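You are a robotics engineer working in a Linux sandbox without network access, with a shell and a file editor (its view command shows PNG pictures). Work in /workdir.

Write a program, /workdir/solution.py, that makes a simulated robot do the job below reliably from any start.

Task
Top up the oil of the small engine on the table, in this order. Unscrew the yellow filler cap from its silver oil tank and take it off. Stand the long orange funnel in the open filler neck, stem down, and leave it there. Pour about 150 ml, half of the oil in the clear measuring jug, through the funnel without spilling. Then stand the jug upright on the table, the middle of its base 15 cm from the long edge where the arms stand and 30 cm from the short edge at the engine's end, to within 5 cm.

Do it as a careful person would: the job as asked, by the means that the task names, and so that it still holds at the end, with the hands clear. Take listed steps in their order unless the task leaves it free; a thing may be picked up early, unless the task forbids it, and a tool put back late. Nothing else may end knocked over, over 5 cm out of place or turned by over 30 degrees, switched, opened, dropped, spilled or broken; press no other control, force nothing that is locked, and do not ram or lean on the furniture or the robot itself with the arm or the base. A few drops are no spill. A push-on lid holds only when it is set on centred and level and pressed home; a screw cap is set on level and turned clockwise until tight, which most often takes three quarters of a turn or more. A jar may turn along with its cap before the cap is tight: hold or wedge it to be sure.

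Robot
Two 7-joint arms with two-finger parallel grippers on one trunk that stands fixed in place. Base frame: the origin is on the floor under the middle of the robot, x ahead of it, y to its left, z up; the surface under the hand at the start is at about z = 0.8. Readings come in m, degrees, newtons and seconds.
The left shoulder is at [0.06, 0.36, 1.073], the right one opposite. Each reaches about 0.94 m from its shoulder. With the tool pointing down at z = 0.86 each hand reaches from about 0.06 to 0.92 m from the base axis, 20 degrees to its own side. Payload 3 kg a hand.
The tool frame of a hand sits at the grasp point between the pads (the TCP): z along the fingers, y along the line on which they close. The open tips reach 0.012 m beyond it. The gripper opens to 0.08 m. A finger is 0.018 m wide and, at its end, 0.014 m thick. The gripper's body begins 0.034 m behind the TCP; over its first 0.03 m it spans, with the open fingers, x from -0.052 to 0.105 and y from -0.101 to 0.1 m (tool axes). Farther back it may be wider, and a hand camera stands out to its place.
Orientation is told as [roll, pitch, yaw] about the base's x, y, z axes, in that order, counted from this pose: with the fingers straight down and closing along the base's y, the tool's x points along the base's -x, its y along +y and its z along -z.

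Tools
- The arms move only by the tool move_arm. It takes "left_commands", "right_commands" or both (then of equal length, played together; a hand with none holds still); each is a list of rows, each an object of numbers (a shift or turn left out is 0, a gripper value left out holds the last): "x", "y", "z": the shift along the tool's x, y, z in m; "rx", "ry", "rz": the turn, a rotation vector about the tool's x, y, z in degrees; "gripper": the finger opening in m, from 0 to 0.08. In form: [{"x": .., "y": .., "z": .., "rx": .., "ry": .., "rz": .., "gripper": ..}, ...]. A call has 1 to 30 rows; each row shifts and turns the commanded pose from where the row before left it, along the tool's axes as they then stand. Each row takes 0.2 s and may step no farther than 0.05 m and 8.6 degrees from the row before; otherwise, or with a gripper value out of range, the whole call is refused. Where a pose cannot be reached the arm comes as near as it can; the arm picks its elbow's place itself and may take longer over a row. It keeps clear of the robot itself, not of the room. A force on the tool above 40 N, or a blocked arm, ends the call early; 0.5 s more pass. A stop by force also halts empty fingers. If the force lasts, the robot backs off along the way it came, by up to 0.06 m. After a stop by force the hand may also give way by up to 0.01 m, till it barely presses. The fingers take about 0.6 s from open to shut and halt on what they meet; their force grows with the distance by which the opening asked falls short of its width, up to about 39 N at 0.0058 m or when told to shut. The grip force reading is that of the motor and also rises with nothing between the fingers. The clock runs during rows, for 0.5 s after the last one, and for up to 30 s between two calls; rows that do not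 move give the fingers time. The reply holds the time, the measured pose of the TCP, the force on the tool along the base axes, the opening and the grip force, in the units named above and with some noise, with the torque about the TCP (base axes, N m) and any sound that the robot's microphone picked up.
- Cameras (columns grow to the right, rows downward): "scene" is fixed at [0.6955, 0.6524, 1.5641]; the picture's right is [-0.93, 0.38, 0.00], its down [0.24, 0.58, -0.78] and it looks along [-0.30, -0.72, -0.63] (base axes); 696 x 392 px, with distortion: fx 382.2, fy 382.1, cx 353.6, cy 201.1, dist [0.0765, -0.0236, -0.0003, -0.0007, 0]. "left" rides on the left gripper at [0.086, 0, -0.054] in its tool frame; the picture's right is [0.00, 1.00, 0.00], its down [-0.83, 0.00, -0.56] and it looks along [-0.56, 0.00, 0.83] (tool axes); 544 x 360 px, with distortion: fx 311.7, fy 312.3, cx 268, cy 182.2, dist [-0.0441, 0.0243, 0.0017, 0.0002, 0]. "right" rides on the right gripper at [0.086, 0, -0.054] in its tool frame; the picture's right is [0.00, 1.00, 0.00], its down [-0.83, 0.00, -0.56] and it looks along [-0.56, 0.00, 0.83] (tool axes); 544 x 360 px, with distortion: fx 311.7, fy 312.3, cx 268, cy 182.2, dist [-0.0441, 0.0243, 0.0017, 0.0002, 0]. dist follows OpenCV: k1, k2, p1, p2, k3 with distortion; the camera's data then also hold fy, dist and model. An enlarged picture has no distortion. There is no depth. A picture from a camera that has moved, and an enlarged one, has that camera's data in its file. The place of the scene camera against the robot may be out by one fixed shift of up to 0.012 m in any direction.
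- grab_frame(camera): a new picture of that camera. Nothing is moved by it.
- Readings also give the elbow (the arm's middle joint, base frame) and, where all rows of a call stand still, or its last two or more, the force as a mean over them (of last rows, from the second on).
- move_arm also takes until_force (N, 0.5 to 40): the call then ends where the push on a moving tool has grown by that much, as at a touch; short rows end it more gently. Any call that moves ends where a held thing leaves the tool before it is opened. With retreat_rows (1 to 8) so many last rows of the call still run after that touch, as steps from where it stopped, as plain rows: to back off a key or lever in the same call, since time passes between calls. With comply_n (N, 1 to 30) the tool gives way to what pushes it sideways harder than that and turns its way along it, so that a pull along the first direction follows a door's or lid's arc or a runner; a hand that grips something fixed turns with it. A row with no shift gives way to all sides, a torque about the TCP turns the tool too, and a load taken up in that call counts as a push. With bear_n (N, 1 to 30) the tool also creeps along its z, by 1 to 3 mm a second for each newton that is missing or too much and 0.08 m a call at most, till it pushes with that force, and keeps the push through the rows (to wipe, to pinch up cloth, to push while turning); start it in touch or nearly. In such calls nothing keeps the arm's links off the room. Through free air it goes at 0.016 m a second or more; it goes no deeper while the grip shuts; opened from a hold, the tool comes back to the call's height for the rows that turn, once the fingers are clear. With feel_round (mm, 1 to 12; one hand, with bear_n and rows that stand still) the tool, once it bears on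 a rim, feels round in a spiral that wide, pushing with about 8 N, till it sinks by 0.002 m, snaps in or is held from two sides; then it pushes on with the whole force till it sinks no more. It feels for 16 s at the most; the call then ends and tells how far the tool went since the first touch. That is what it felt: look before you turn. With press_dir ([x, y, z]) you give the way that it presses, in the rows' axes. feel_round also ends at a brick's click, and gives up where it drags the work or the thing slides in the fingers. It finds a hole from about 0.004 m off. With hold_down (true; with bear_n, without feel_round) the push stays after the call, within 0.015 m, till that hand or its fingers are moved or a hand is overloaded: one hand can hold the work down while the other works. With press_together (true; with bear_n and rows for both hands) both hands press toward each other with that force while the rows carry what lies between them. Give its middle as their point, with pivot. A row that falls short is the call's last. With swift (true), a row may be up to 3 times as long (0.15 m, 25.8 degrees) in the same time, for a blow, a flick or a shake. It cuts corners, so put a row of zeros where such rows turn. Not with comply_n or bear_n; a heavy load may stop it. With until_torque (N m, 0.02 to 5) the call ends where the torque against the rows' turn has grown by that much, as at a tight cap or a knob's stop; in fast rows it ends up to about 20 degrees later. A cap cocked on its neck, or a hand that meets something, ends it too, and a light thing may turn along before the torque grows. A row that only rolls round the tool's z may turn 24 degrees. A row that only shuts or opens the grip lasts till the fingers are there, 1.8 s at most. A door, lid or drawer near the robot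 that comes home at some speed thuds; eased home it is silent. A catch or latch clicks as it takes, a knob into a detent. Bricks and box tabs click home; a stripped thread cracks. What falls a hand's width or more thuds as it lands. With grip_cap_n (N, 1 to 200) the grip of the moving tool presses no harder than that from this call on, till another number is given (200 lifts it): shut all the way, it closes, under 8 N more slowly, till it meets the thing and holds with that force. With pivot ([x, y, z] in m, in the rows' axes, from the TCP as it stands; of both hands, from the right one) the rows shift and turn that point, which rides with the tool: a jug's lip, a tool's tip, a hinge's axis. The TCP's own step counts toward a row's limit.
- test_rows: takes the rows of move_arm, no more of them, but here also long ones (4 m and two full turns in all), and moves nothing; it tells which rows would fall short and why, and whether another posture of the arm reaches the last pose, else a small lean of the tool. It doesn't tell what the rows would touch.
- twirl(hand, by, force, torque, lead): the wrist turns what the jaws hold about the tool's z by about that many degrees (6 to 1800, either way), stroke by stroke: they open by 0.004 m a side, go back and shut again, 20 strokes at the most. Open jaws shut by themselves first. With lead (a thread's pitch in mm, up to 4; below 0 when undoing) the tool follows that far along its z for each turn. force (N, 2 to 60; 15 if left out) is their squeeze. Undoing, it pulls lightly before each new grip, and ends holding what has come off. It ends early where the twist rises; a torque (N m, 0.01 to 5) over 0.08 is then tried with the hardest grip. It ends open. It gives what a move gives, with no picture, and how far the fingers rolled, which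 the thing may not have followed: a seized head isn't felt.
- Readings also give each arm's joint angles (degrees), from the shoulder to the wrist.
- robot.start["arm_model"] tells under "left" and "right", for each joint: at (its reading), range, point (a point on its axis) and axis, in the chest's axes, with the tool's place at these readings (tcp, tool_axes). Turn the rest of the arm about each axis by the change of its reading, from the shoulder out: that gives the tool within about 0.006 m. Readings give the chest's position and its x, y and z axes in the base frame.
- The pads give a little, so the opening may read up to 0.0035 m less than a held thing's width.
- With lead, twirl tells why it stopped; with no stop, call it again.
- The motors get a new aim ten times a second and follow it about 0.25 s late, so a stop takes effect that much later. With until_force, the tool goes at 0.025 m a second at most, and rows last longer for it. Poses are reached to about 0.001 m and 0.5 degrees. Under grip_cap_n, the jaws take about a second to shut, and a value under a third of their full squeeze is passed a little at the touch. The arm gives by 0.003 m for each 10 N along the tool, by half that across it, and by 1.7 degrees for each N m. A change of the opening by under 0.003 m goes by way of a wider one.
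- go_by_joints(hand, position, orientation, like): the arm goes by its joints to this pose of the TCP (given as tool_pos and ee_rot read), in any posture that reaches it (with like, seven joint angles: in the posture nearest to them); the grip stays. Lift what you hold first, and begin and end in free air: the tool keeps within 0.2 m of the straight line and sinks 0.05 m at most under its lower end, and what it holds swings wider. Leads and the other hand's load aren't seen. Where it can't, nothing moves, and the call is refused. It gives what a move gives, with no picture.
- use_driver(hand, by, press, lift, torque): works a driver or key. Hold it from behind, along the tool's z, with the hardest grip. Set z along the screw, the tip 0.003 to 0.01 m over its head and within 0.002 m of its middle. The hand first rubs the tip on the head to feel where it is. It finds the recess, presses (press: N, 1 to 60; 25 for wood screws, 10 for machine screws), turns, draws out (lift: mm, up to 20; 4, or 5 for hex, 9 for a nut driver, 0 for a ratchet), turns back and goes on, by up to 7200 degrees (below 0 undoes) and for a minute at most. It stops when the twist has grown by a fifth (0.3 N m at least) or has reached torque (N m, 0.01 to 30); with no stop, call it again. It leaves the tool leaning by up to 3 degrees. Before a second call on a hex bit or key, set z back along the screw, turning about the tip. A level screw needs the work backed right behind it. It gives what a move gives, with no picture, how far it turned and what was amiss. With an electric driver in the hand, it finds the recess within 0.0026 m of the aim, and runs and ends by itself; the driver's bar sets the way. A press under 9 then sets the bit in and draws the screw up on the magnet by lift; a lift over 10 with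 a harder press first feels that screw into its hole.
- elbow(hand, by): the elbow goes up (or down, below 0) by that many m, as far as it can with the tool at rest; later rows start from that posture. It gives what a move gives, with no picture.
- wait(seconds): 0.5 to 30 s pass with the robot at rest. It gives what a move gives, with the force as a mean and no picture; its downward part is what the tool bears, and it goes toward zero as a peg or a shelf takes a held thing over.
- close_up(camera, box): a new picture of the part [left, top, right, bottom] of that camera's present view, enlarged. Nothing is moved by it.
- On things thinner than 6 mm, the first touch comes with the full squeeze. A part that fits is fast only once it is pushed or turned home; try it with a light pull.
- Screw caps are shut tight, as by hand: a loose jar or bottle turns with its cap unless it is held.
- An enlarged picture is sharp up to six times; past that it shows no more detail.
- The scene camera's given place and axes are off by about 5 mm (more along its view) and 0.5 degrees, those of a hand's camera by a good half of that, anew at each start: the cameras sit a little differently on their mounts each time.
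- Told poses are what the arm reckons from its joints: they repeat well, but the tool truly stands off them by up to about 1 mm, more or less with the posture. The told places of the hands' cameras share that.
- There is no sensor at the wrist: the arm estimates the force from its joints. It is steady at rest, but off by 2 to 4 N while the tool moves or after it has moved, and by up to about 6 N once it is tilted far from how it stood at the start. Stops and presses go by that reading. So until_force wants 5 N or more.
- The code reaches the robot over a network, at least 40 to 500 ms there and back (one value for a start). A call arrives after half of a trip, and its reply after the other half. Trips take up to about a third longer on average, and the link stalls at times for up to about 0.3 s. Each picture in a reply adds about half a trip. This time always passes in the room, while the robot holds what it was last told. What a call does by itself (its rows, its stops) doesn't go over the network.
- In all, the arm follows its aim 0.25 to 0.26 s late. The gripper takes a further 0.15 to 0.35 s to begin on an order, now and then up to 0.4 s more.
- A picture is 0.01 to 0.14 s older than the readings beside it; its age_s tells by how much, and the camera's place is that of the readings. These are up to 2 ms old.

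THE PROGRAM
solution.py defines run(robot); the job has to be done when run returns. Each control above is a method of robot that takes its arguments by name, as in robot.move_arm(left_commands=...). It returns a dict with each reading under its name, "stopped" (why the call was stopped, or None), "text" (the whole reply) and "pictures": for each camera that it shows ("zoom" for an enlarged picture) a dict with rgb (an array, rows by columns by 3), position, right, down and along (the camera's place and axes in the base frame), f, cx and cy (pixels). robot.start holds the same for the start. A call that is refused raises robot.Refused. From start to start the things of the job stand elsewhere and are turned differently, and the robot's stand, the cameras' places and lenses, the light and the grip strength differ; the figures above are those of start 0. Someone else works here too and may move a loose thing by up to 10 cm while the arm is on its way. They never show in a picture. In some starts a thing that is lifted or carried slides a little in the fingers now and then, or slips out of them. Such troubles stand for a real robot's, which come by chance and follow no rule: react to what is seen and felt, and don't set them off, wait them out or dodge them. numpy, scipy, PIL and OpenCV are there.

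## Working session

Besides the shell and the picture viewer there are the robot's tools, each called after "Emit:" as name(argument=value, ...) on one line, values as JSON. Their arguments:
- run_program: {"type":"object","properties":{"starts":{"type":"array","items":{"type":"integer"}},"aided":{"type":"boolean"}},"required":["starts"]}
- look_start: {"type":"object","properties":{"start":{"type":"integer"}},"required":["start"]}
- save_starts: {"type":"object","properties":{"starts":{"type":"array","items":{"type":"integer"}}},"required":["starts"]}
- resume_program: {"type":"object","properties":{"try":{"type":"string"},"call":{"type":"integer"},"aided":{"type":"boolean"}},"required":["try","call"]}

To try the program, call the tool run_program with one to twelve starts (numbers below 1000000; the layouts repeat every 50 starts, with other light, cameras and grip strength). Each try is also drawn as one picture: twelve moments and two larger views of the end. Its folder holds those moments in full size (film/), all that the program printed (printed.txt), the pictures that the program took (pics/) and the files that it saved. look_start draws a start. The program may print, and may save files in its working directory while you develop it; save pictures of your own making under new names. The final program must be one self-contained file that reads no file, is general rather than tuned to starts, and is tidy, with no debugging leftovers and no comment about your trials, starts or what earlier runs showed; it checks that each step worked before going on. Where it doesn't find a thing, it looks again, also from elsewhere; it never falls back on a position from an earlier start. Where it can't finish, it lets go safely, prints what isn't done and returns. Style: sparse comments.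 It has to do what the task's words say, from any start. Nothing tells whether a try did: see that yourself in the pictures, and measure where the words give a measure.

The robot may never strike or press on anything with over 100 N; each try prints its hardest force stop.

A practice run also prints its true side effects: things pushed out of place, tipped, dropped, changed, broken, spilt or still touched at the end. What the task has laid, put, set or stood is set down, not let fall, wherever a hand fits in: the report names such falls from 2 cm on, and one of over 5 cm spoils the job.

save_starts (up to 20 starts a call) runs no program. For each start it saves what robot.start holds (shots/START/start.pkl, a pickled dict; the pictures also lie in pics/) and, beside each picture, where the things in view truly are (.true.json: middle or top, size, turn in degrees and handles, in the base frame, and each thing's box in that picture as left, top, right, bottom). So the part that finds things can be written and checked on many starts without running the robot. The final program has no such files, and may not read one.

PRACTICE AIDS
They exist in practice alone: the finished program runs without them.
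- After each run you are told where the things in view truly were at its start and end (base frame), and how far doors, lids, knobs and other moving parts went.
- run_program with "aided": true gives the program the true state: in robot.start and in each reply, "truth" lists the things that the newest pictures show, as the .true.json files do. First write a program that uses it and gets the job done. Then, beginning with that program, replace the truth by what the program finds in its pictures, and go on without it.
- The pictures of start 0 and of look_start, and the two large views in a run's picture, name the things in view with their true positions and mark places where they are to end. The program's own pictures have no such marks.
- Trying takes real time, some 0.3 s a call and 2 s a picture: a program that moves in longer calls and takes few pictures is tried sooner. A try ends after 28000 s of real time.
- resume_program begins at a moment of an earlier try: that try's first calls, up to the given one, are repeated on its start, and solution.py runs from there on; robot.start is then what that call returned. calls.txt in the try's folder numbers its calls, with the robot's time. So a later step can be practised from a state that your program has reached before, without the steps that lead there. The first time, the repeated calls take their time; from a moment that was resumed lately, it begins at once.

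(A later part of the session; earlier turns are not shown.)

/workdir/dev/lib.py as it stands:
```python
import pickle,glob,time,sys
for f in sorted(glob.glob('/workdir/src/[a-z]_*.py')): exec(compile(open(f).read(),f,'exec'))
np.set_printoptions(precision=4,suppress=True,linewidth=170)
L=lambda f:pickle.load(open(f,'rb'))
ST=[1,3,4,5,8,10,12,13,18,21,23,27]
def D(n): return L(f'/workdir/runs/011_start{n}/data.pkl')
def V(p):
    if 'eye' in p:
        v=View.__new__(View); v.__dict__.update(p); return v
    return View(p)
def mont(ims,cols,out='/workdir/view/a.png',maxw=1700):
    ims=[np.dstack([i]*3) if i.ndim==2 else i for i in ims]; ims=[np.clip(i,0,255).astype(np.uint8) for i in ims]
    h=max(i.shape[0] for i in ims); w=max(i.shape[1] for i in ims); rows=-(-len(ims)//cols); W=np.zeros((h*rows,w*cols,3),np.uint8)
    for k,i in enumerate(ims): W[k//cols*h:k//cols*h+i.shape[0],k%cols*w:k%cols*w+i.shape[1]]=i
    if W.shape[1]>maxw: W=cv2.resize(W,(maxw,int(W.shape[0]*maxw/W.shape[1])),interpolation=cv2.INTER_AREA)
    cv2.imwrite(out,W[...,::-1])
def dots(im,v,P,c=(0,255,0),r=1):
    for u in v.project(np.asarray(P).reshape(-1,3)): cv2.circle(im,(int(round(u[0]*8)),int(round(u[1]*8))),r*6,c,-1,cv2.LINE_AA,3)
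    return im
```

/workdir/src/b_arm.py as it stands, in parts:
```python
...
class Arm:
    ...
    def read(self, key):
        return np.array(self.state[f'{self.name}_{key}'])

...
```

```bash
cd /workdir && cat dev/base.py | head -120; for f in e5 e6 e7 e8; do echo "#### $f"; cat dev/$f.py; done
```

```text
import numpy as np, cv2, math, pickle
from scipy.spatial.transform import Rotation as Rot
R0 = np.diag([-1.0, 1.0, -1.0])
def rot_of(rpy): return Rot.from_euler('xyz', rpy, degrees=True).as_matrix() @ R0
def rpy_of(R): return Rot.from_matrix(R @ R0).as_euler('xyz', degrees=True)
def unit(v): v=np.asarray(v,float); return v/np.linalg.norm(v)
def frame(z, x):
    z=unit(z); x=np.asarray(x,float); x=unit(x-z*(x@z)); return np.column_stack([x,np.cross(z,x),z])
CAM=np.array([0.086,0,-0.054]); CAMR=np.array([[0,1,0],[-0.827,0,-0.562],[-0.562,0,0.827]]).T
def cam_pose(eye, target, down):
    a=unit(np.asarray(target,float)-eye); d=np.asarray(down,float); d=unit(d-a*(d@a)); r=np.cross(d,a)
    R=np.column_stack([r,d,a])@CAMR.T
    R=Rot.from_matrix(R).as_matrix()
    return np.asarray(eye)-R@CAM, R
class B:
    def __init__(s, robot): s.r=robot; s.last=robot.start; s.n=0
    def pose(s,h): return np.array(s.last[h+'_tool_pos']), rot_of(s.last[h+'_ee_rot'])
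    def rows(s,p0,Ra,p1,Rb,step=0.04,ang=8):
        rv=Rot.from_matrix(Ra.T@Rb).as_rotvec()
        n=max(1,int(math.ceil(max(np.linalg.norm(p1-p0)/step,np.degrees(np.linalg.norm(rv))/ang))))
        out=[];R=Ra
        for i in range(n):
            d=R.T@(p1-p0)/n; w=np.degrees(rv)/n
            out.append(dict(x=d[0],y=d[1],z=d[2],rx=w[0],ry=w[1],rz=w[2])); R=R@Rot.from_rotvec(rv/n).as_matrix()
        return [{k:float(v) for k,v in o.items()} for o in out]
    def move(s,h,p,R=None,step=0.04,ang=8,**kw):
        p0,Ra=s.pose(h); R=Ra if R is None else R
        rows=s.rows(p0,Ra,np.asarray(p,float),R,step,ang)
        for i in range(0,len(rows),30):
            s.last=s.r.move_arm(**{h+'_commands':rows[i:i+30]},**kw)
            if s.last['stopped']: print('STOP',s.last['stopped']); break
        q,Q=s.pose(h); print(h,'at',q,'err',np.round(q-p,4),round(np.degrees(Rot.from_matrix(Q.T@R).magnitude()),2),s.last[h+'_joint angles'],s.last[h+'_force'])
        return s.last
    def grip(s,h,w,**kw):
        s.last=s.r.move_arm(**{h+'_commands':[{'gripper':w}]},**kw); print('grip',s.last[h+'_opening'],s.last[h+'_grip_force']); return s.last
    def snap(s,cam,name,box=None):
        o=s.r.grab_frame(camera=cam) if box is None else s.r.close_up(camera=cam,box=box)
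        p=o['pictures'][cam if box is None else 'zoom']
        pickle.dump(p,open(name+'.pkl','wb')); cv2.imwrite(name+'.png',p['rgb'][...,::-1]); return p
def truth(o): return {t['name']:t for t in (o['truth']['things'] if isinstance(o['truth'],dict) else o['truth'])}
#### e5
def run(robot):
    b=B(robot); Rr=Arm(b,'right'); Lf=Arm(b,'left'); T=truth(robot.start)
    cap=np.array(T['oil filler cap']['centre']); c=cap*[1,1,0]
    Lf.look(cap+0.33*az(140)+[0,0,0.14],cap)
    base=turn([0,1,0],-15)@R0
    Rz=lambda a:turn(UP,a)@base
    g=cap+[0.002,0.002,0.003]
    Rr.to(g-0.14*base[:,2],base); Rr.grip(0.06); Rr.path([(g-0.06*base[:,2],Rz(-30)),(g,Rz(-30))],step=0.015)
    b.snap('left','c0'); b.snap('right','c0r')
    for i in range(14):
        Rr.grip(0.0); m=Rr.pose()[0]; y=Rr.cmd[1][:,1]; g=g+y*((m-g)@y)
        Rr.path([(g,Rz(a)) for a in (-30,-10,10,30)],tag='turn')
        if i==0: b.snap('left','c1')
        Rr.to(g+[0,0,0.004],tag='pull')
        rise=Rr.pose()[0][2]-g[2]
        if i in (0,3): b.snap('left','c2_%d'%i,[200,130,340,230])
        if rise>0.003 and Rr.get('force')[2]>-5: break
        Rr.to(g); Rr.grip(0.056); Rr.path([(g,Rz(a)) for a in (10,-10,-30)])
    print('strokes',i+1)
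    Rr.to(g+[0,0,0.04],step=0.01,until_force=12); b.snap('left','c3',[200,130,340,230]); b.snap('right','c3r')
    Rr.to(g+[-0.05,0,0.1],base)
    spot=c+[-0.17,0.13,0.812]
    Rr.path([(spot+[0,0,0.3],R0),(spot+[0,0,0.03],R0)])
    Rr.to(spot-[0,0,0.01],step=0.003,until_force=6); Rr.grip(0.06); Rr.to(spot+[0,0,0.3])
    print(truth(robot.grab_frame(camera='right')).get('oil filler cap'))
#### e6
def run(robot):
    print(robot.start.keys())
    b=B(robot); b.K={h:Kin(MODEL[h],np.array([0,0,1.073])) for h in MODEL}; Rr=Arm(b,'right'); Lf=Arm(b,'left')
    cap=np.array([0.7,-0.17,1.021]); c=cap*[1,1,0]
    park=np.array([0.3,0.55,1.3])
    Lf.to(park,R0)
    spot=c+[-0.17,0.13,0.812]
    Rr.path([(spot+[0,0,0.3],R0),(spot+[0,0,0.02],R0)])
    Rr.to(spot-[0,0,0.01],step=0.003,until_force=6); Rr.grip(0.06); Rr.to(spot+[0,0,0.25])
    print(truth(robot.grab_frame(camera='right')).get('oil filler cap'))
    ax=az(28)*0.989+UP*0.148; tip=np.array([0.584,0.243,0.824])-0.122*ax-0.006*az(118)
    z=turn(ax,20)@np.cross(np.cross(ax,-UP),ax); R=frame(z,-ax); g=tip+0.13*ax
    Rr.to(g-0.2*z,R); b.snap('right','f0'); Rr.to(g-0.07*z); b.snap('right','f1'); Rr.to(g,step=0.01,until_force=10); Rr.grip(0); b.snap('right','f2')
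    Rr.to(g-0.05*z,step=0.01); Rr.to(c+[-0.15,0.15,1.2]); b.snap('right','f3')
    print(truth(robot.grab_frame(camera='scene')).get('long funnel'))
    Ri=frame(az(55),-UP)
    Rr.goq(c+[-0.12,0,1.25],Ri,like=[-18,14,26,122,119,58,-145])
    Rr.to(c+[0,0,1.027+0.13+0.02]); b.snap('right','f4')
    print(truth(robot.grab_frame(camera='scene')).get('long funnel'))
    Lf.look(cap+0.3*az(135)+[0,0,0.15],cap+[0,0,0.04]); b.snap('left','w0'); b.snap('left','w0z',[182,120,362,240])
    Lf.look(cap+0.3*az(85)+[0,0,0.15],cap+[0,0,0.04]); b.snap('left','w1'); b.snap('left','w1z',[182,120,362,240])
    Rr.to(c+[0,0,1.06],step=0.005,until_force=7); b.snap('left','w2')
    Rr.grip(0.07); Rr.to(Rr.cmd[0]-0.09*az(55),step=0.015); b.snap('left','w3'); b.snap('right','w3r')
    print(truth(robot.grab_frame(camera='scene')).get('long funnel'))
    Lf.look(cap+0.3*az(160)+[0,0,0.05],cap+[-0.05,0.03,-0.12]); b.snap('left','g0'); b.snap('left','g0z',[212,130,332,230])
    Lf.to(park,R0)
#### e7
def run(robot):
    b=B(robot); b.K={h:Kin(MODEL[h],np.array([0,0,1.073])) for h in MODEL}; Rr=Arm(b,'right'); Lf=Arm(b,'left')
    cap=np.array([0.7,-0.17,1.021]); c=cap*[1,1,0]
    park=np.array([0.3,0.55,1.3])
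    def jt(): print('   JUG',truth(robot.grab_frame(camera='scene')).get('measuring jug'))
    Rr.to(Rr.cmd[0]+[-0.1,0,0.15])
    yaw=122; ax=np.array([0.332,0.111,0.8])-0.0155*az(yaw); beta=30
    e=az(yaw+beta); R=frame(-UP,np.cross(UP,e)); R=turn(np.cross(UP,e),3.4)@R; g=ax+0.0565*e+0.128*UP
    Rr.goq(g-0.08*R[:,2],R); Rr.grip(0.035); b.snap('right','j0'); Rr.to(g,step=0.015); Rr.grip(0); b.snap('right','j1')
    Rr.to(g+[0,0,0.1],step=0.015); b.snap('right','j2'); jt()
    a=45; d0=az(yaw); lip0=ax-0.071*d0+0.145*UP
    def pose(lip,a,th):
        T=turn(np.cross(UP,-az(a)),th)@turn(UP,a-yaw); return np.asarray(lip)+T@(g-lip0),T@R
    top=c+[0,0,1.215]
    stage=c+[-0.35,0.1,1.15]
    Rr.path([pose(stage,a,0)],step=0.025,ang=5); b.snap('right','j3'); jt()
    Rr.path([pose(top+0.15*az(135)+[0,0,0.03],a,42),pose(top+[0,0,0.025]+0.01*az(a),a,50)],step=0.015,ang=2.5); jt()
    Lf.look(cap+0.33*az(165)+[0,0,0.0],cap+[-0.03,0.02,-0.02]); b.snap('left','p0'); b.snap('right','p0r')
    def gauge(n):
        p=b.r.start.get('x'); q,Q=Lf.pose(); eye=q+Q@CAM; v=(Q@CAMR).T@(np.array([0.637,-0.14,0.89])-eye); u=np.array([268,182])+311*v[:2]/v[2]
        o=robot.close_up(camera='left',box=[int(u[0]-68),int(u[1]-45),int(u[0]+68),int(u[1]+45)]); p=o['pictures']['zoom']
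        pickle.dump(p,open(n+'.pkl','wb')); cv2.imwrite(n+'.png',p['rgb'][...,::-1]); print(n,o.get('time'),o['text'][:0])
    gauge('g50')
    for th in (56,59,61,63,65,66.5):
        Rr.path([pose(top+0.01*az(a),a,th)],step=0.008,ang=0.7,tag='th%g'%th)
        for i in range(3):
            gauge('g%g_%d'%(th,i)); o=robot.wait(seconds=2.5)
            if i==0: b.snap('left','p%g'%th)
        print(o['text'][-200:].replace('\n',' | ')); jt()
    b.snap('right','p1r')
    Rr.path([pose(top+0.01*az(a)+[0,0,0.02],a,48)],step=0.008,ang=2.5); gauge('gend0'); robot.wait(seconds=5); gauge('gend1')
    Lf.to(park,R0)
    Rr.path([pose(top+0.15*az(135)+[0,0,0.03],a,42),pose(stage,a,0)],step=0.02,ang=4); b.snap('right','j4'); jt()
    goal=np.array([0.325,-0.15,0.945])-0.071*az(a)
    Rr.path([pose(goal+[0,0,0.02],a,0)],step=0.02); Rr.path([pose(goal-[0,0,0.01],a,0)],step=0.003,until_force=8); Rr.grip(0.035); b.snap('right','j5'); Rr.to(Rr.cmd[0]+[0,0,0.15],step=0.02); jt()
    Lf.look([0.325,0.12,0.95],[0.325,-0.15,0.84]); b.snap('left','lev',[150,100,390,260])
#### e8
def run(robot):
    b=B(robot); b.K={h:Kin(MODEL[h],np.array([0,0,1.073])) for h in MODEL}; Rr=Arm(b,'right'); Lf=Arm(b,'left')
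    cap=np.array([0.7,-0.17,1.021]); c=cap*[1,1,0]
    yaw=122; ax=np.array([0.332,0.111,0.8])-0.0155*az(yaw); beta=30
    e=az(yaw+beta); R=frame(-UP,np.cross(UP,e)); R=turn(np.cross(UP,e),3.4)@R; g=ax+0.0565*e+0.128*UP
    a=45; d0=az(yaw); lip0=ax-0.071*d0+0.145*UP
    def pose(lip,a,th):
        T=turn(np.cross(UP,-az(a)),th)@turn(UP,a-yaw); return np.asarray(lip)+T@(g-lip0),T@R
    top=c+[0,0,1.215]; lip=top+0.01*az(a)
    Rr.cmd=pose(top+[0,0,0.025]+0.01*az(a),a,50)
    def gauge(n):
        q,Q=Lf.pose(); eye=q+Q@CAM; v=(Q@CAMR).T@(np.array([0.637,-0.14,0.9])-eye); u=np.array([268,182])+311*v[:2]/v[2]
        o=robot.close_up(camera='left',box=[int(u[0]-68),int(u[1]-45),int(u[0]+68),int(u[1]+45)]); p=o['pictures']['zoom']; p['t']=b.last['time']
        pickle.dump(p,open('g%.2f.pkl'%p['t'],'wb'))
    def hold(n,s=0.5):
        for i in range(n): gauge(0); b.last=robot.wait(seconds=s)
    def tilt(ths): Rr.path([pose(lip,a,t) for t in ths],step=0.04,ang=8,tag=str(ths))
    tilt([52]); gauge(0)
    tilt([57,62,67]); hold(2); b.snap('left','s1',[182,240,362,360]); b.snap('right','s1r'); hold(3); tilt([62,57,52]); hold(3)
    tilt([59,66,73]); hold(2); b.snap('left','s2'); hold(2); tilt([66,59,52]); hold(3)
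    tilt([59,66,73,78,83,88,92]); hold(5,1.2); tilt([84,76,68,60,52]); hold(2,1)
    b.snap('right','endr')
```

View /workdir/start0/pics/000_scene.png

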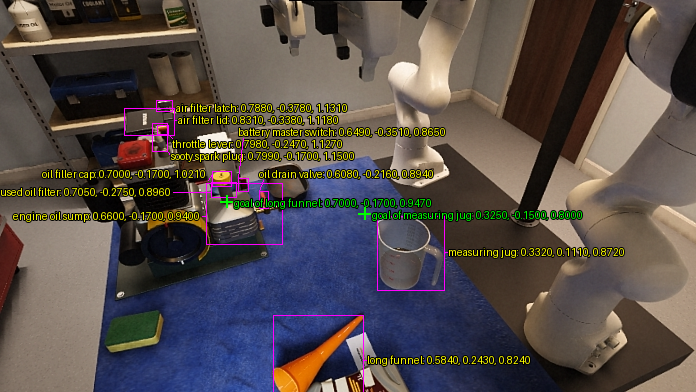

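```bash
cd /workdir && ls runs/008_start0 runs/009_start0 | tr '\n' ' '; python3 -c "
exec(open('/workdir/dev/lib.py').read())
ims=[cv2.imread('runs/008_start0/%s.png'%n)[...,::-1] for n in ('f1','f2','f4','w0','w2','w3')]+[cv2.imread('runs/009_start0/%s.png'%n)[...,::-1] for n in ('j0','j1','j2','j3','p0r','p0')]
mont(ims,3)
"
```

```text
runs/008_start0: calls.txt f0.pkl f0.png f1.pkl f1.png f2.pkl f2.png f3.pkl f3.png f4.pkl f4.png film film.png g0.pkl g0.png g0z.pkl g0z.png pics printed.txt solution.py w0.pkl w0.png w0z.pkl w0z.png w1.pkl w1.png w1z.pkl w1z.png w2.pkl w2.png w3.pkl w3.png w3r.pkl w3r.png  runs/009_start0: calls.txt film film.png g50.pkl g50.png g56_0.pkl g56_0.png g56_1.pkl g56_1.png g56_2.pkl g56_2.png g59_0.pkl g59_0.png g59_1.pkl g59_1.png g59_2.pkl g59_2.png g61_0.pkl g61_0.png g61_1.pkl g61_1.png g61_2.pkl g61_2.png g63_0.pkl g63_0.png g63_1.pkl g63_1.png g63_2.pkl g63_2.png g65_0.pkl g65_0.png g65_1.pkl g65_1.png g65_2.pkl g65_2.png g66.5_0.pkl g66.5_0.png g66.5_1.pkl g66.5_1.png g66.5_2.pkl g66.5_2.png gend0.pkl gend0.png gend1.pkl gend1.png j0.pkl j0.png j1.pkl j1.png j2.pkl j2.png j3.pkl j3.png j4.pkl j4.png j5.pkl j5.png lev.pkl lev.png p0.pkl p0.png p0r.pkl p0r.png p1r.pkl p1r.png p56.pkl p56.png p59.pkl p59.png p61.pkl p61.png p63.pkl p63.png p65.pkl p65.png p66.5.pkl p66.5.png pics printed.txt solution.py 
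```

View /workdir/view/a.png

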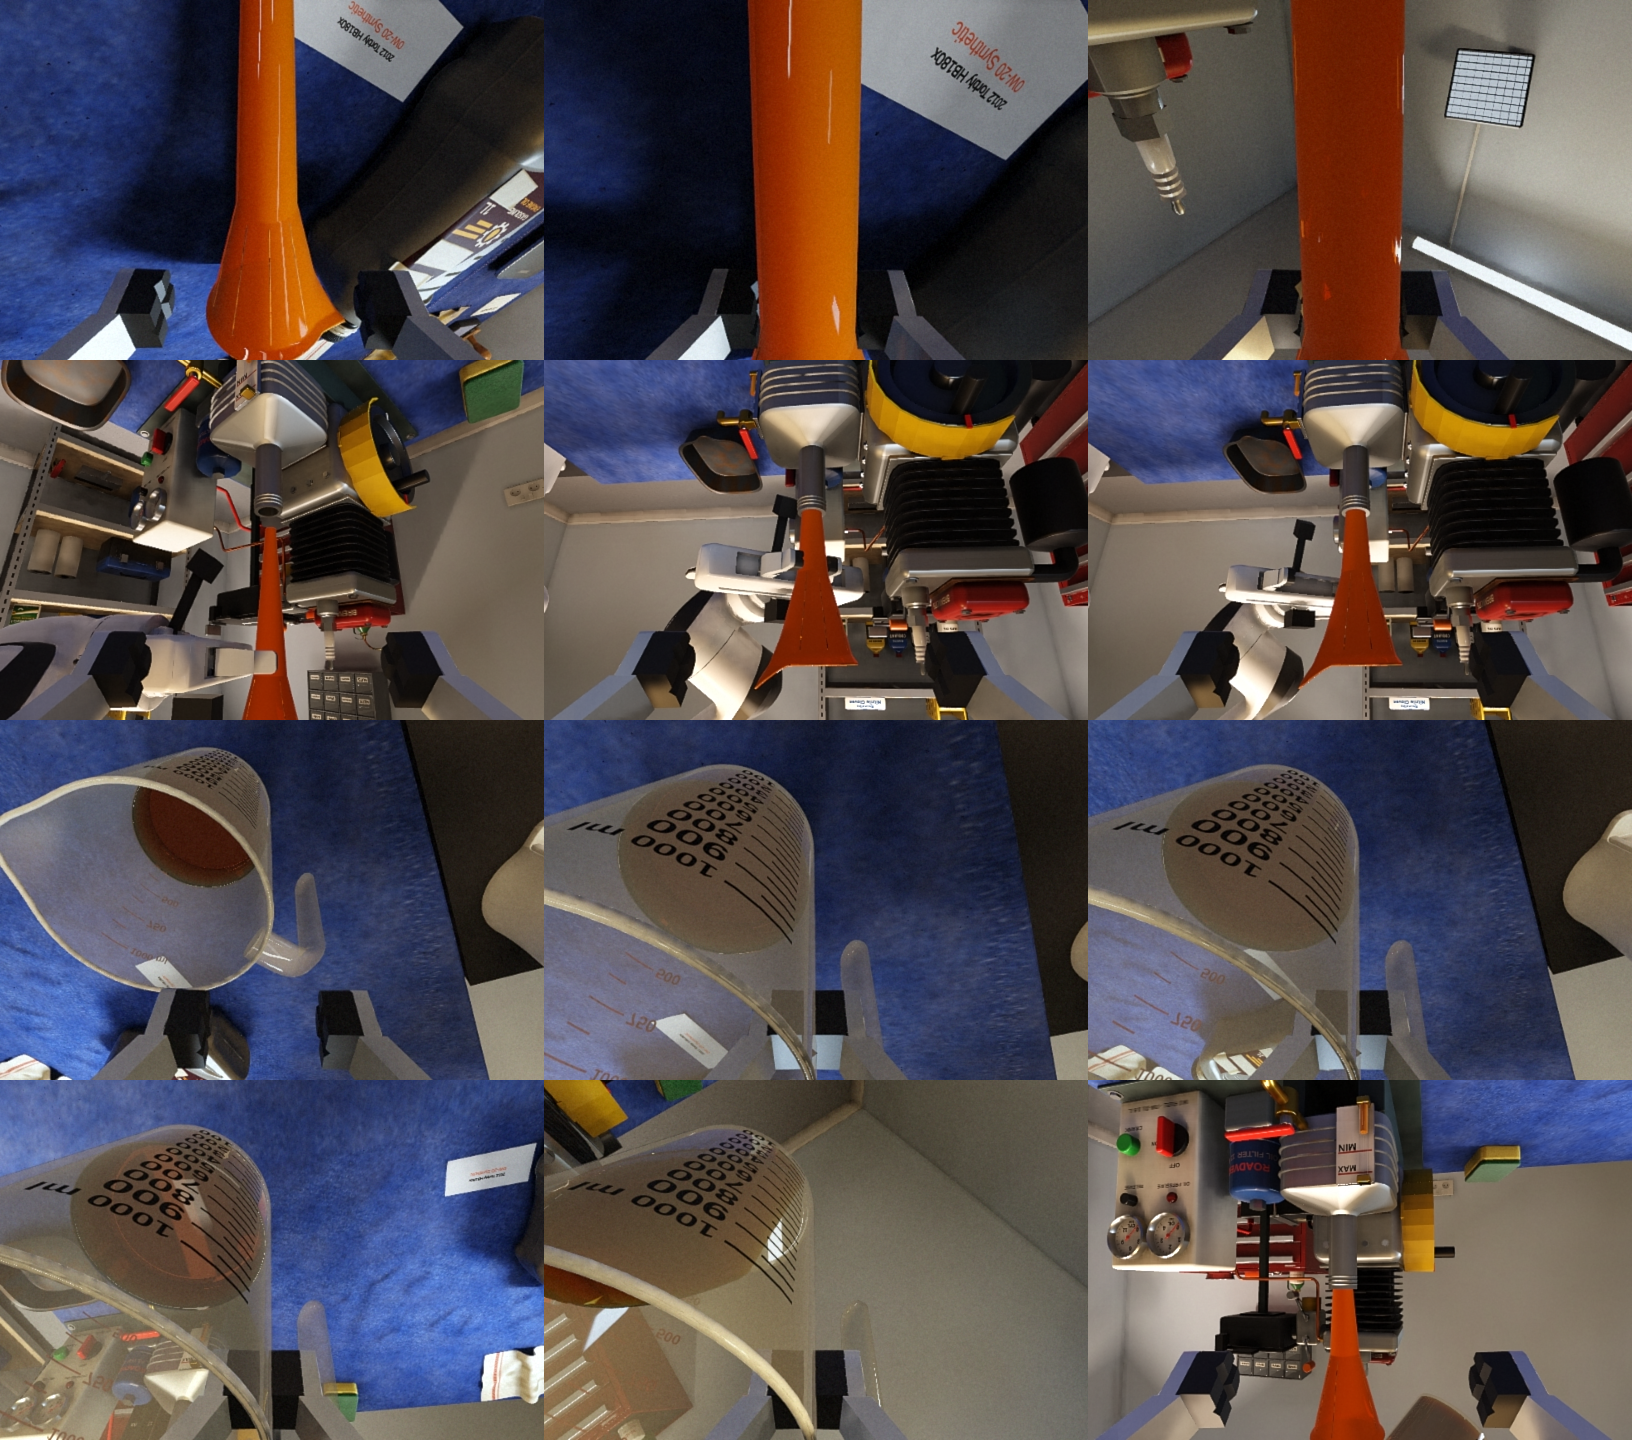

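```bash
cd /workdir && cat runs/007_start0/printed.txt | cut -c1-170 | head -40; tail -25 runs/008_start0/printed.txt | cut -c1-200; python3 - <<'E'
import pickle,json,glob
s=pickle.load(open('/workdir/shots/0/start.pkl','rb')); print(s.keys())
E
```

```text
goq left [ 0.5251 -0.0229  1.1621] [ 0.0001  0.0002 -0.0001] want [ 33.  -8.   7. 126.   2.  29.  -2.] got [30.1, -7.9, 9.1, 125.9, 3.7, 29.3, -3.3] None 2.6
4.8  right [ 0.6651 -0.1675  1.1594] [-0.7  0.5  0.2] 0.4 [7.3, 5.1, 12.0, 103.3, -7.2, 58.1, 22.4] [-0.1, -0.4, 2.0] [0.03, 0.03, -0.04] 0.08 
6.0 grip 0.06 0.0 [ 0.1  0.1 -0.5] [0.4, -0.9, 1.0] 
8.6  right [ 0.7024 -0.1679  1.0239] [ 0.4  0.1 -0.1] 0.2 [11.4, 19.0, 8.2, 103.1, -18.5, 49.6, 59.8] [0.6, -0.2, 0.0] [-0.08, -0.08, 0.02] 0.06 
10.6 grip 0.0383 39.6 [-0.7 -1.9 -0.2] [-6.5, -4.9, 1.4] 
13.2 turn right [ 0.7017 -0.169   1.0247] [0.7 0.7 0.7] 0.7 [-3.1, 17.4, 20.6, 108.3, -4.6, 40.5, -11.2] [0.2, 2.9, 1.0] [-0.75, -0.23, -0.03] 0.0383 
14.2 pull right [ 0.7017 -0.169   1.0247] [ 0.7  0.7 -3.3] 0.7 [-3.1, 17.4, 20.6, 108.4, -4.6, 40.4, -11.1] [2.6, 5.0, -4.2] [-0.65, -0.4, -0.04] 0.0383 
15.1  right [ 0.7017 -0.169   1.0247] [0.7 0.7 0.7] 0.7 [-3.1, 17.4, 20.6, 108.4, -4.5, 40.3, -11.2] [2.6, 4.9, 1.0] [-0.5, -0.37, 0.0] 0.0383 
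16.4 grip 0.0563 0.0 [0.5 0.3 0.3] [-0.7, 0.7, 1.6] 
18.8  right [ 0.7011 -0.1699  1.024 ] [ 0.1 -0.2  0. ] 0.4 [12.2, 18.4, 7.1, 104.0, -18.0, 48.7, 59.7] [1.9, 0.6, -0.6] [-0.04, 0.07, 0.01] 0.0563 
20.5 grip 0.038 38.7 [-0.   0.2  0. ] [1.5, 0.5, 0.2] 
23.1 turn right [ 0.7009 -0.1692  1.0248] [-0.2  0.4  0.8] 0.2 [-2.6, 17.3, 19.9, 108.3, -3.0, 40.7, -12.2] [0.1, -1.4, 1.3] [0.12, -0.02, 0.21] 0.038 
23.9 pull right [ 0.7009 -0.1693  1.0248] [-0.2  0.3 -3.2] 0.2 [-2.5, 17.3, 19.8, 108.3, -3.1, 40.7, -12.1] [0.6, -1.0, -6.3] [0.04, -0.05, 0.12] 0.038 
24.7  right [ 0.7009 -0.1693  1.0248] [-0.2  0.3  0.8] 0.2 [-2.5, 17.3, 19.8, 108.3, -3.1, 40.6, -12.1] [-1.1, -1.7, 0.3] [0.05, -0.01, 0.14] 0.038 
25.9 grip 0.056 0.1 [-0.1  0.3  0.5] [-0.4, -1.0, -0.1] 
28.3  right [ 0.7006 -0.1697  1.0244] [-0.5 -0.1  0.4] 0.2 [13.1, 18.4, 6.2, 103.9, -17.6, 49.0, 59.5] [1.4, -1.0, 1.0] [0.2, 0.16, -0.04] 0.056 
30.0 grip 0.0383 39.4 [-0.5  0.1  0. ] [-1.1, -0.5, 1.7] 
32.6 turn right [ 0.7009 -0.1695  1.0246] [-0.1  0.2  0.6] 0.3 [-1.5, 17.2, 18.8, 108.4, -2.9, 40.6, -12.3] [0.1, -0.6, 3.6] [0.12, -0.05, -0.08] 0.0383 
33.4 pull right [ 0.7009 -0.1695  1.0247] [-0.1  0.2 -3.3] 0.2 [-1.5, 17.1, 18.8, 108.3, -3.0, 40.7, -12.3] [0.9, -0.7, -4.7] [0.1, -0.03, -0.04] 0.0383 
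34.2  right [ 0.7009 -0.1695  1.0247] [-0.1  0.2  0.7] 0.2 [-1.5, 17.2, 18.7, 108.4, -3.0, 40.6, -12.3] [-0.3, -0.5, 2.1] [-0.01, 0.08, 0.01] 0.0383 
35.2 grip 0.0563 0.0 [-0.3  0.4 -0.3] [-0.3, -0.9, 2.0] 
37.7  right [ 0.7011 -0.1698  1.024 ] [ 0.1 -0.1  0. ] 0.1 [13.9, 18.6, 5.3, 103.5, -17.2, 49.4, 59.0] [-2.1, -1.7, -1.3] [0.17, -0.34, 0.01] 0.0563 
39.5 grip 0.0383 38.7 [ 0.4 -0.2  0.2] [-2.4, -1.3, 0.2] 
42.1 turn right [ 0.7014 -0.169   1.0248] [0.4 0.7 0.8] 0.6 [-3.1, 17.5, 20.6, 108.2, -4.6, 40.7, -11.1] [-0.7, 2.1, 3.9] [-0.65, -0.3, -0.07] 0.0383 
42.9 pull right [ 0.7014 -0.1691  1.0248] [ 0.4  0.6 -3.2] 0.7 [-3.1, 17.4, 20.6, 108.2, -4.6, 40.7, -11.2] [0.6, 2.3, -4.4] [-0.62, -0.25, 0.02] 0.0383 
43.8  right [ 0.7014 -0.1691  1.0248] [0.4 0.6 0.8] 0.7 [-3.1, 17.4, 20.6, 108.2, -4.7, 40.6, -11.1] [0.0, 1.8, 1.3] [-0.7, -0.01, -0.02] 0.0383 
45.0 grip 0.0563 0.1 [ 0.5  0.6 -0.1] [0.8, 1.6, 1.3] 
47.4  right [ 0.7011 -0.1701  1.024 ] [ 0.1 -0.4  0. ] 0.4 [12.1, 18.5, 7.2, 103.7, -17.8, 49.2, 59.7] [0.4, 1.3, 2.3] [-0.01, -0.01, -0.18] 0.0563 
49.2 grip 0.0377 39.4 [ 0.1  0.1 -0.3] [1.2, 0.9, 3.7] 
51.8 turn right [ 0.7011 -0.1693  1.0243] [0.  0.3 0.3] 0.3 [-2.5, 17.5, 19.9, 108.0, -3.2, 41.0, -12.3] [1.0, 1.2, 0.3] [0.02, -0.01, -0.11] 0.0377 
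52.6 pull right [ 0.7011 -0.1693  1.0244] [ 0.   0.3 -3.6] 0.3 [-2.5, 17.4, 19.8, 108.0, -3.2, 41.1, -12.3] [1.8, 0.6, -9.3] [-0.02, -0.12, 0.01] 0.0377 
53.4  right [ 0.7011 -0.1693  1.0244] [0.  0.3 0.4] 0.2 [-2.5, 17.4, 19.8, 108.1, -3.2, 41.0, -12.3] [-1.1, 0.0, -0.4] [-0.12, -0.08, 0.02] 0.0377 
54.6 grip 0.0557 0.0 [ 0.2  0.3 -0.1] [2.0, -2.0, 0.8] 
57.0  right [ 0.7013 -0.1697  1.0239] [ 0.2 -0.1 -0.1] 0.3 [13.1, 18.7, 6.2, 103.4, -17.6, 49.5, 59.4] [0.4, 0.5, 2.1] [0.0, -0.05, 0.0] 0.0557 
58.7 grip 0.0383 39.4 [ 0.  -0.1 -0.2] [0.1, -0.4, 2.0] 
61.3 turn right [ 0.7013 -0.1694  1.0247] [0.3 0.3 0.7] 0.4 [-1.7, 17.2, 18.9, 108.4, -2.6, 40.3, -12.6] [2.0, 0.4, 0.9] [0.01, 0.07, 0.0] 0.0383 
62.1 pull right [ 0.7011 -0.1691  1.0282] [0.1 0.6 0.2] 0.4 [-1.7, 16.9, 18.9, 108.2, -2.6, 40.8, -12.5] [0.2, -2.2, -2.2] [0.26, -0.07, 0.02] 0.0383 
strokes 6
64.2  right [ 0.7006 -0.1693  1.0642] [-0.4  0.4  0.2] 0.3 [-2.0, 14.6, 19.2, 105.8, -1.5, 45.4, -12.9] [0.3, -0.1, -1.2] [-0.05, -0.13, -0.03] 0.0383 
66.1  right [ 0.6513 -0.1697  1.1233] [ 0.3 -0.  -0.7] 0.3 [2.4, 3.4, 16.8, 110.9, -7.5, 51.7, 23.1] [0.2, 0.3, 2.1] [0.0, -0.13, -0.01] 0.0383 
74.0  right [ 0.5283 -0.0392  0.8332] [-1.7  0.8  1.2] 0.4 [13.1, 26.9, 20.6, 122.8, -16.8, 33.1, 45.6] [0.8, -0.6, 1.7] [0.04, -0.04, 0.03] 0.0383 
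76.7  right [ 0.5287 -0.0394  0.8127] [-1.3  0.6 10.7] 0.4 [14.1, 29.5, 19.3, 122.3, -18.2, 31.1, 46.5] [-1.0, -0.5, 0.0] [0.09, -0.22, 0.04] 0.0383 stopped in row 10 (right hand): the force on the to
77.9 grip 0.0603 0.0 [0. 0. 0.] [-0.7, -0.3, -1.0] 
80.1  right [ 0.5292 -0.041   1.0622] [-0.8 -1.   0.2] 0.1 [8.9, 4.4, 25.8, 114.9, -2.0, 61.4, 35.4] [0.4, 0.2, -0.8] [0.02, 0.01, 0.05] 0.0603 
{'name': 'oil filler cap', 'centre': [0.533, -0.041, 0.809], 'size': [0.039, 0.039, 0.018], 'yaw': -118.0, 'tilt': 0, 'foot_top_z': [0.8, 0.818]}
82.2  right [0.6007 0.1682 1.0096] [-0.6 -0.6  0.6] 0.3 [17.0, 38.2, 31.8, 83.1, -2.0, 50.2, 12.7] [3.3, -1.6, -0.8] [0.25, 0.11, 0.14] 0.0603 
84.0  right [0.5963 0.2158 0.8902] [-0.1 -0.2  0.7] 0.3 [23.6, 52.8, 29.0, 76.6, -7.6, 41.8, 15.6] [2.3, -1.0, 1.7] [0.13, 0.06, 0.37] 0.0603 
87.9  right [0.5945 0.2403 0.8284] [ 0.7 -1.1  3.2] 0.4 [28.2, 62.0, 26.7, 68.6, -8.7, 39.9, 15.9] [1.8, -0.5, 0.2] [0.11, -0.05, 0.18] 0.0603 stopped in row 7 (right hand): the force on the tool chan
89.3 grip 0.0299 39.2 [ 0.  -0.1  0. ] [1.8, -1.8, 0.7] 
91.1  right [0.5956 0.2229 0.8707] [-0.1 -0.4 -0.4] 0.4 [25.1, 55.4, 28.1, 74.6, -7.6, 41.1, 15.2] [1.6, -0.2, 0.7] [0.03, -0.01, 0.07] 0.0299 
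94.1  right [ 0.55   -0.0223  1.1984] [ 0.  -2.3 -1.6] 0.4 [-8.2, 0.0, 37.1, 103.2, 21.1, 69.3, -6.8] [2.2, -0.7, -0.5] [0.14, 0.08, 0.11] 0.0299 
{'name': 'long funnel', 'centre': [0.54, -0.02, 1.194], 'size': [0.092, 0.08, 0.242], 'yaw': 118.0, 'tilt': 81, 'foot_top_z': [1.136, 1.252]}
solution.py:128: UserWarning: Gimbal lock detected. Setting third angle to zero since it is not possible to uniquely determine all angles.
  Rr.goq(c+[-0.12,0,1.25],Ri,like=[-18,14,26,122,119,58,-145])
goq [9.6, -20.3, 0.4, 136.7, 113.8, 50.9, -124.8] 98.0
99.6  right [ 0.7001 -0.171   1.1776] [ 0.1 -1.   0.6] 0.2 [8.0, 4.5, -1.1, 119.3, 116.4, 56.5, -131.9] [1.4, -0.4, 1.3] [-0.03, -0.24, 0.26] 0.0299 
{'name': 'long funnel', 'centre': [0.698, -0.163, 1.168], 'size': [0.092, 0.08, 0.242], 'yaw': 125.0, 'tilt': 0, 'foot_top_z': [1.047, 1.289]}
goq left [ 0.5595 -0.0299  1.1774] [-0.     -0.0004  0.0001] want [ 61.  -4. -24. 120.   6.  28. -12.] got [57.1, -3.9, -19.2, 120.3, 6.8, 28.2, -12.4] None 102.5
goq left [0.7175 0.028  1.1772] [ 0.0002  0.0001 -0.0001] want [ 27.  29. -12.  70.  42.  78. -86.] got [25.1, 28.7, -9.4, 69.3, 40.3, 77.4, -85.3] None 105.3
110.5  right [ 0.7001 -0.17    1.0829] [ 0.1  0.  22.9] 0.0 [7.2, 12.5, -1.1, 122.1, 121.6, 62.2, -142.4] [0.9, 0.0, 0.6] [-0.04, -0.12, 0.26] 0.0299 stopped in row 21 (right hand): the force on the t
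111.9 grip 0.0699 0.2 [0. 0. 0.] [-0.4, -0.3, 0.8] 
113.7  right [ 0.6483 -0.2435  1.0831] [-0.2  0.2  0.2] 0.1 [2.2, 4.5, -5.3, 133.3, 115.0, 69.4, -142.2] [0.2, -2.3, 1.8] [-0.12, -0.23, 0.35] 0.0699 
{'name': 'long funnel', 'centre': [0.697, -0.164, 1.074], 'size': [0.092, 0.08, 0.242], 'yaw': 125.0, 'tilt': 2, 'foot_top_z': [0.951, 1.197]}
goq left [ 0.5134 -0.0973  1.0513] [ 0.0003 -0.0002  0.0002] want [ 53.  10.  -7. 115. -15.  38.  40.] got [57.1, 9.8, -10.8, 115.0, -13.2, 37.9, 38.6] None 117.9
123.0  left [0.2991 0.5505 1.2989] [-0.9  0.5 -1.1] 0.4 [28.5, -58.1, -31.6, 120.3, -28.3, 110.6, -0.6] [1.8, -0.5, 0.6] [-0.05, 0.16, -0.02] 0.08 
dict_keys(['stopped', 'text', 'time', 'left_tool_pos', 'left_ee_rot', 'left_force', 'left_torque', 'left_opening', 'left_grip_force', 'left_joint angles', 'left_elbow', 'right_tool_pos', 'right_ee_rot', 'right_force', 'right_torque', 'right_opening', 'right_grip_force', 'right_joint angles', 'right_elbow', 'chest position', 'chest axes', 'pictures', 'arm_model'])
```

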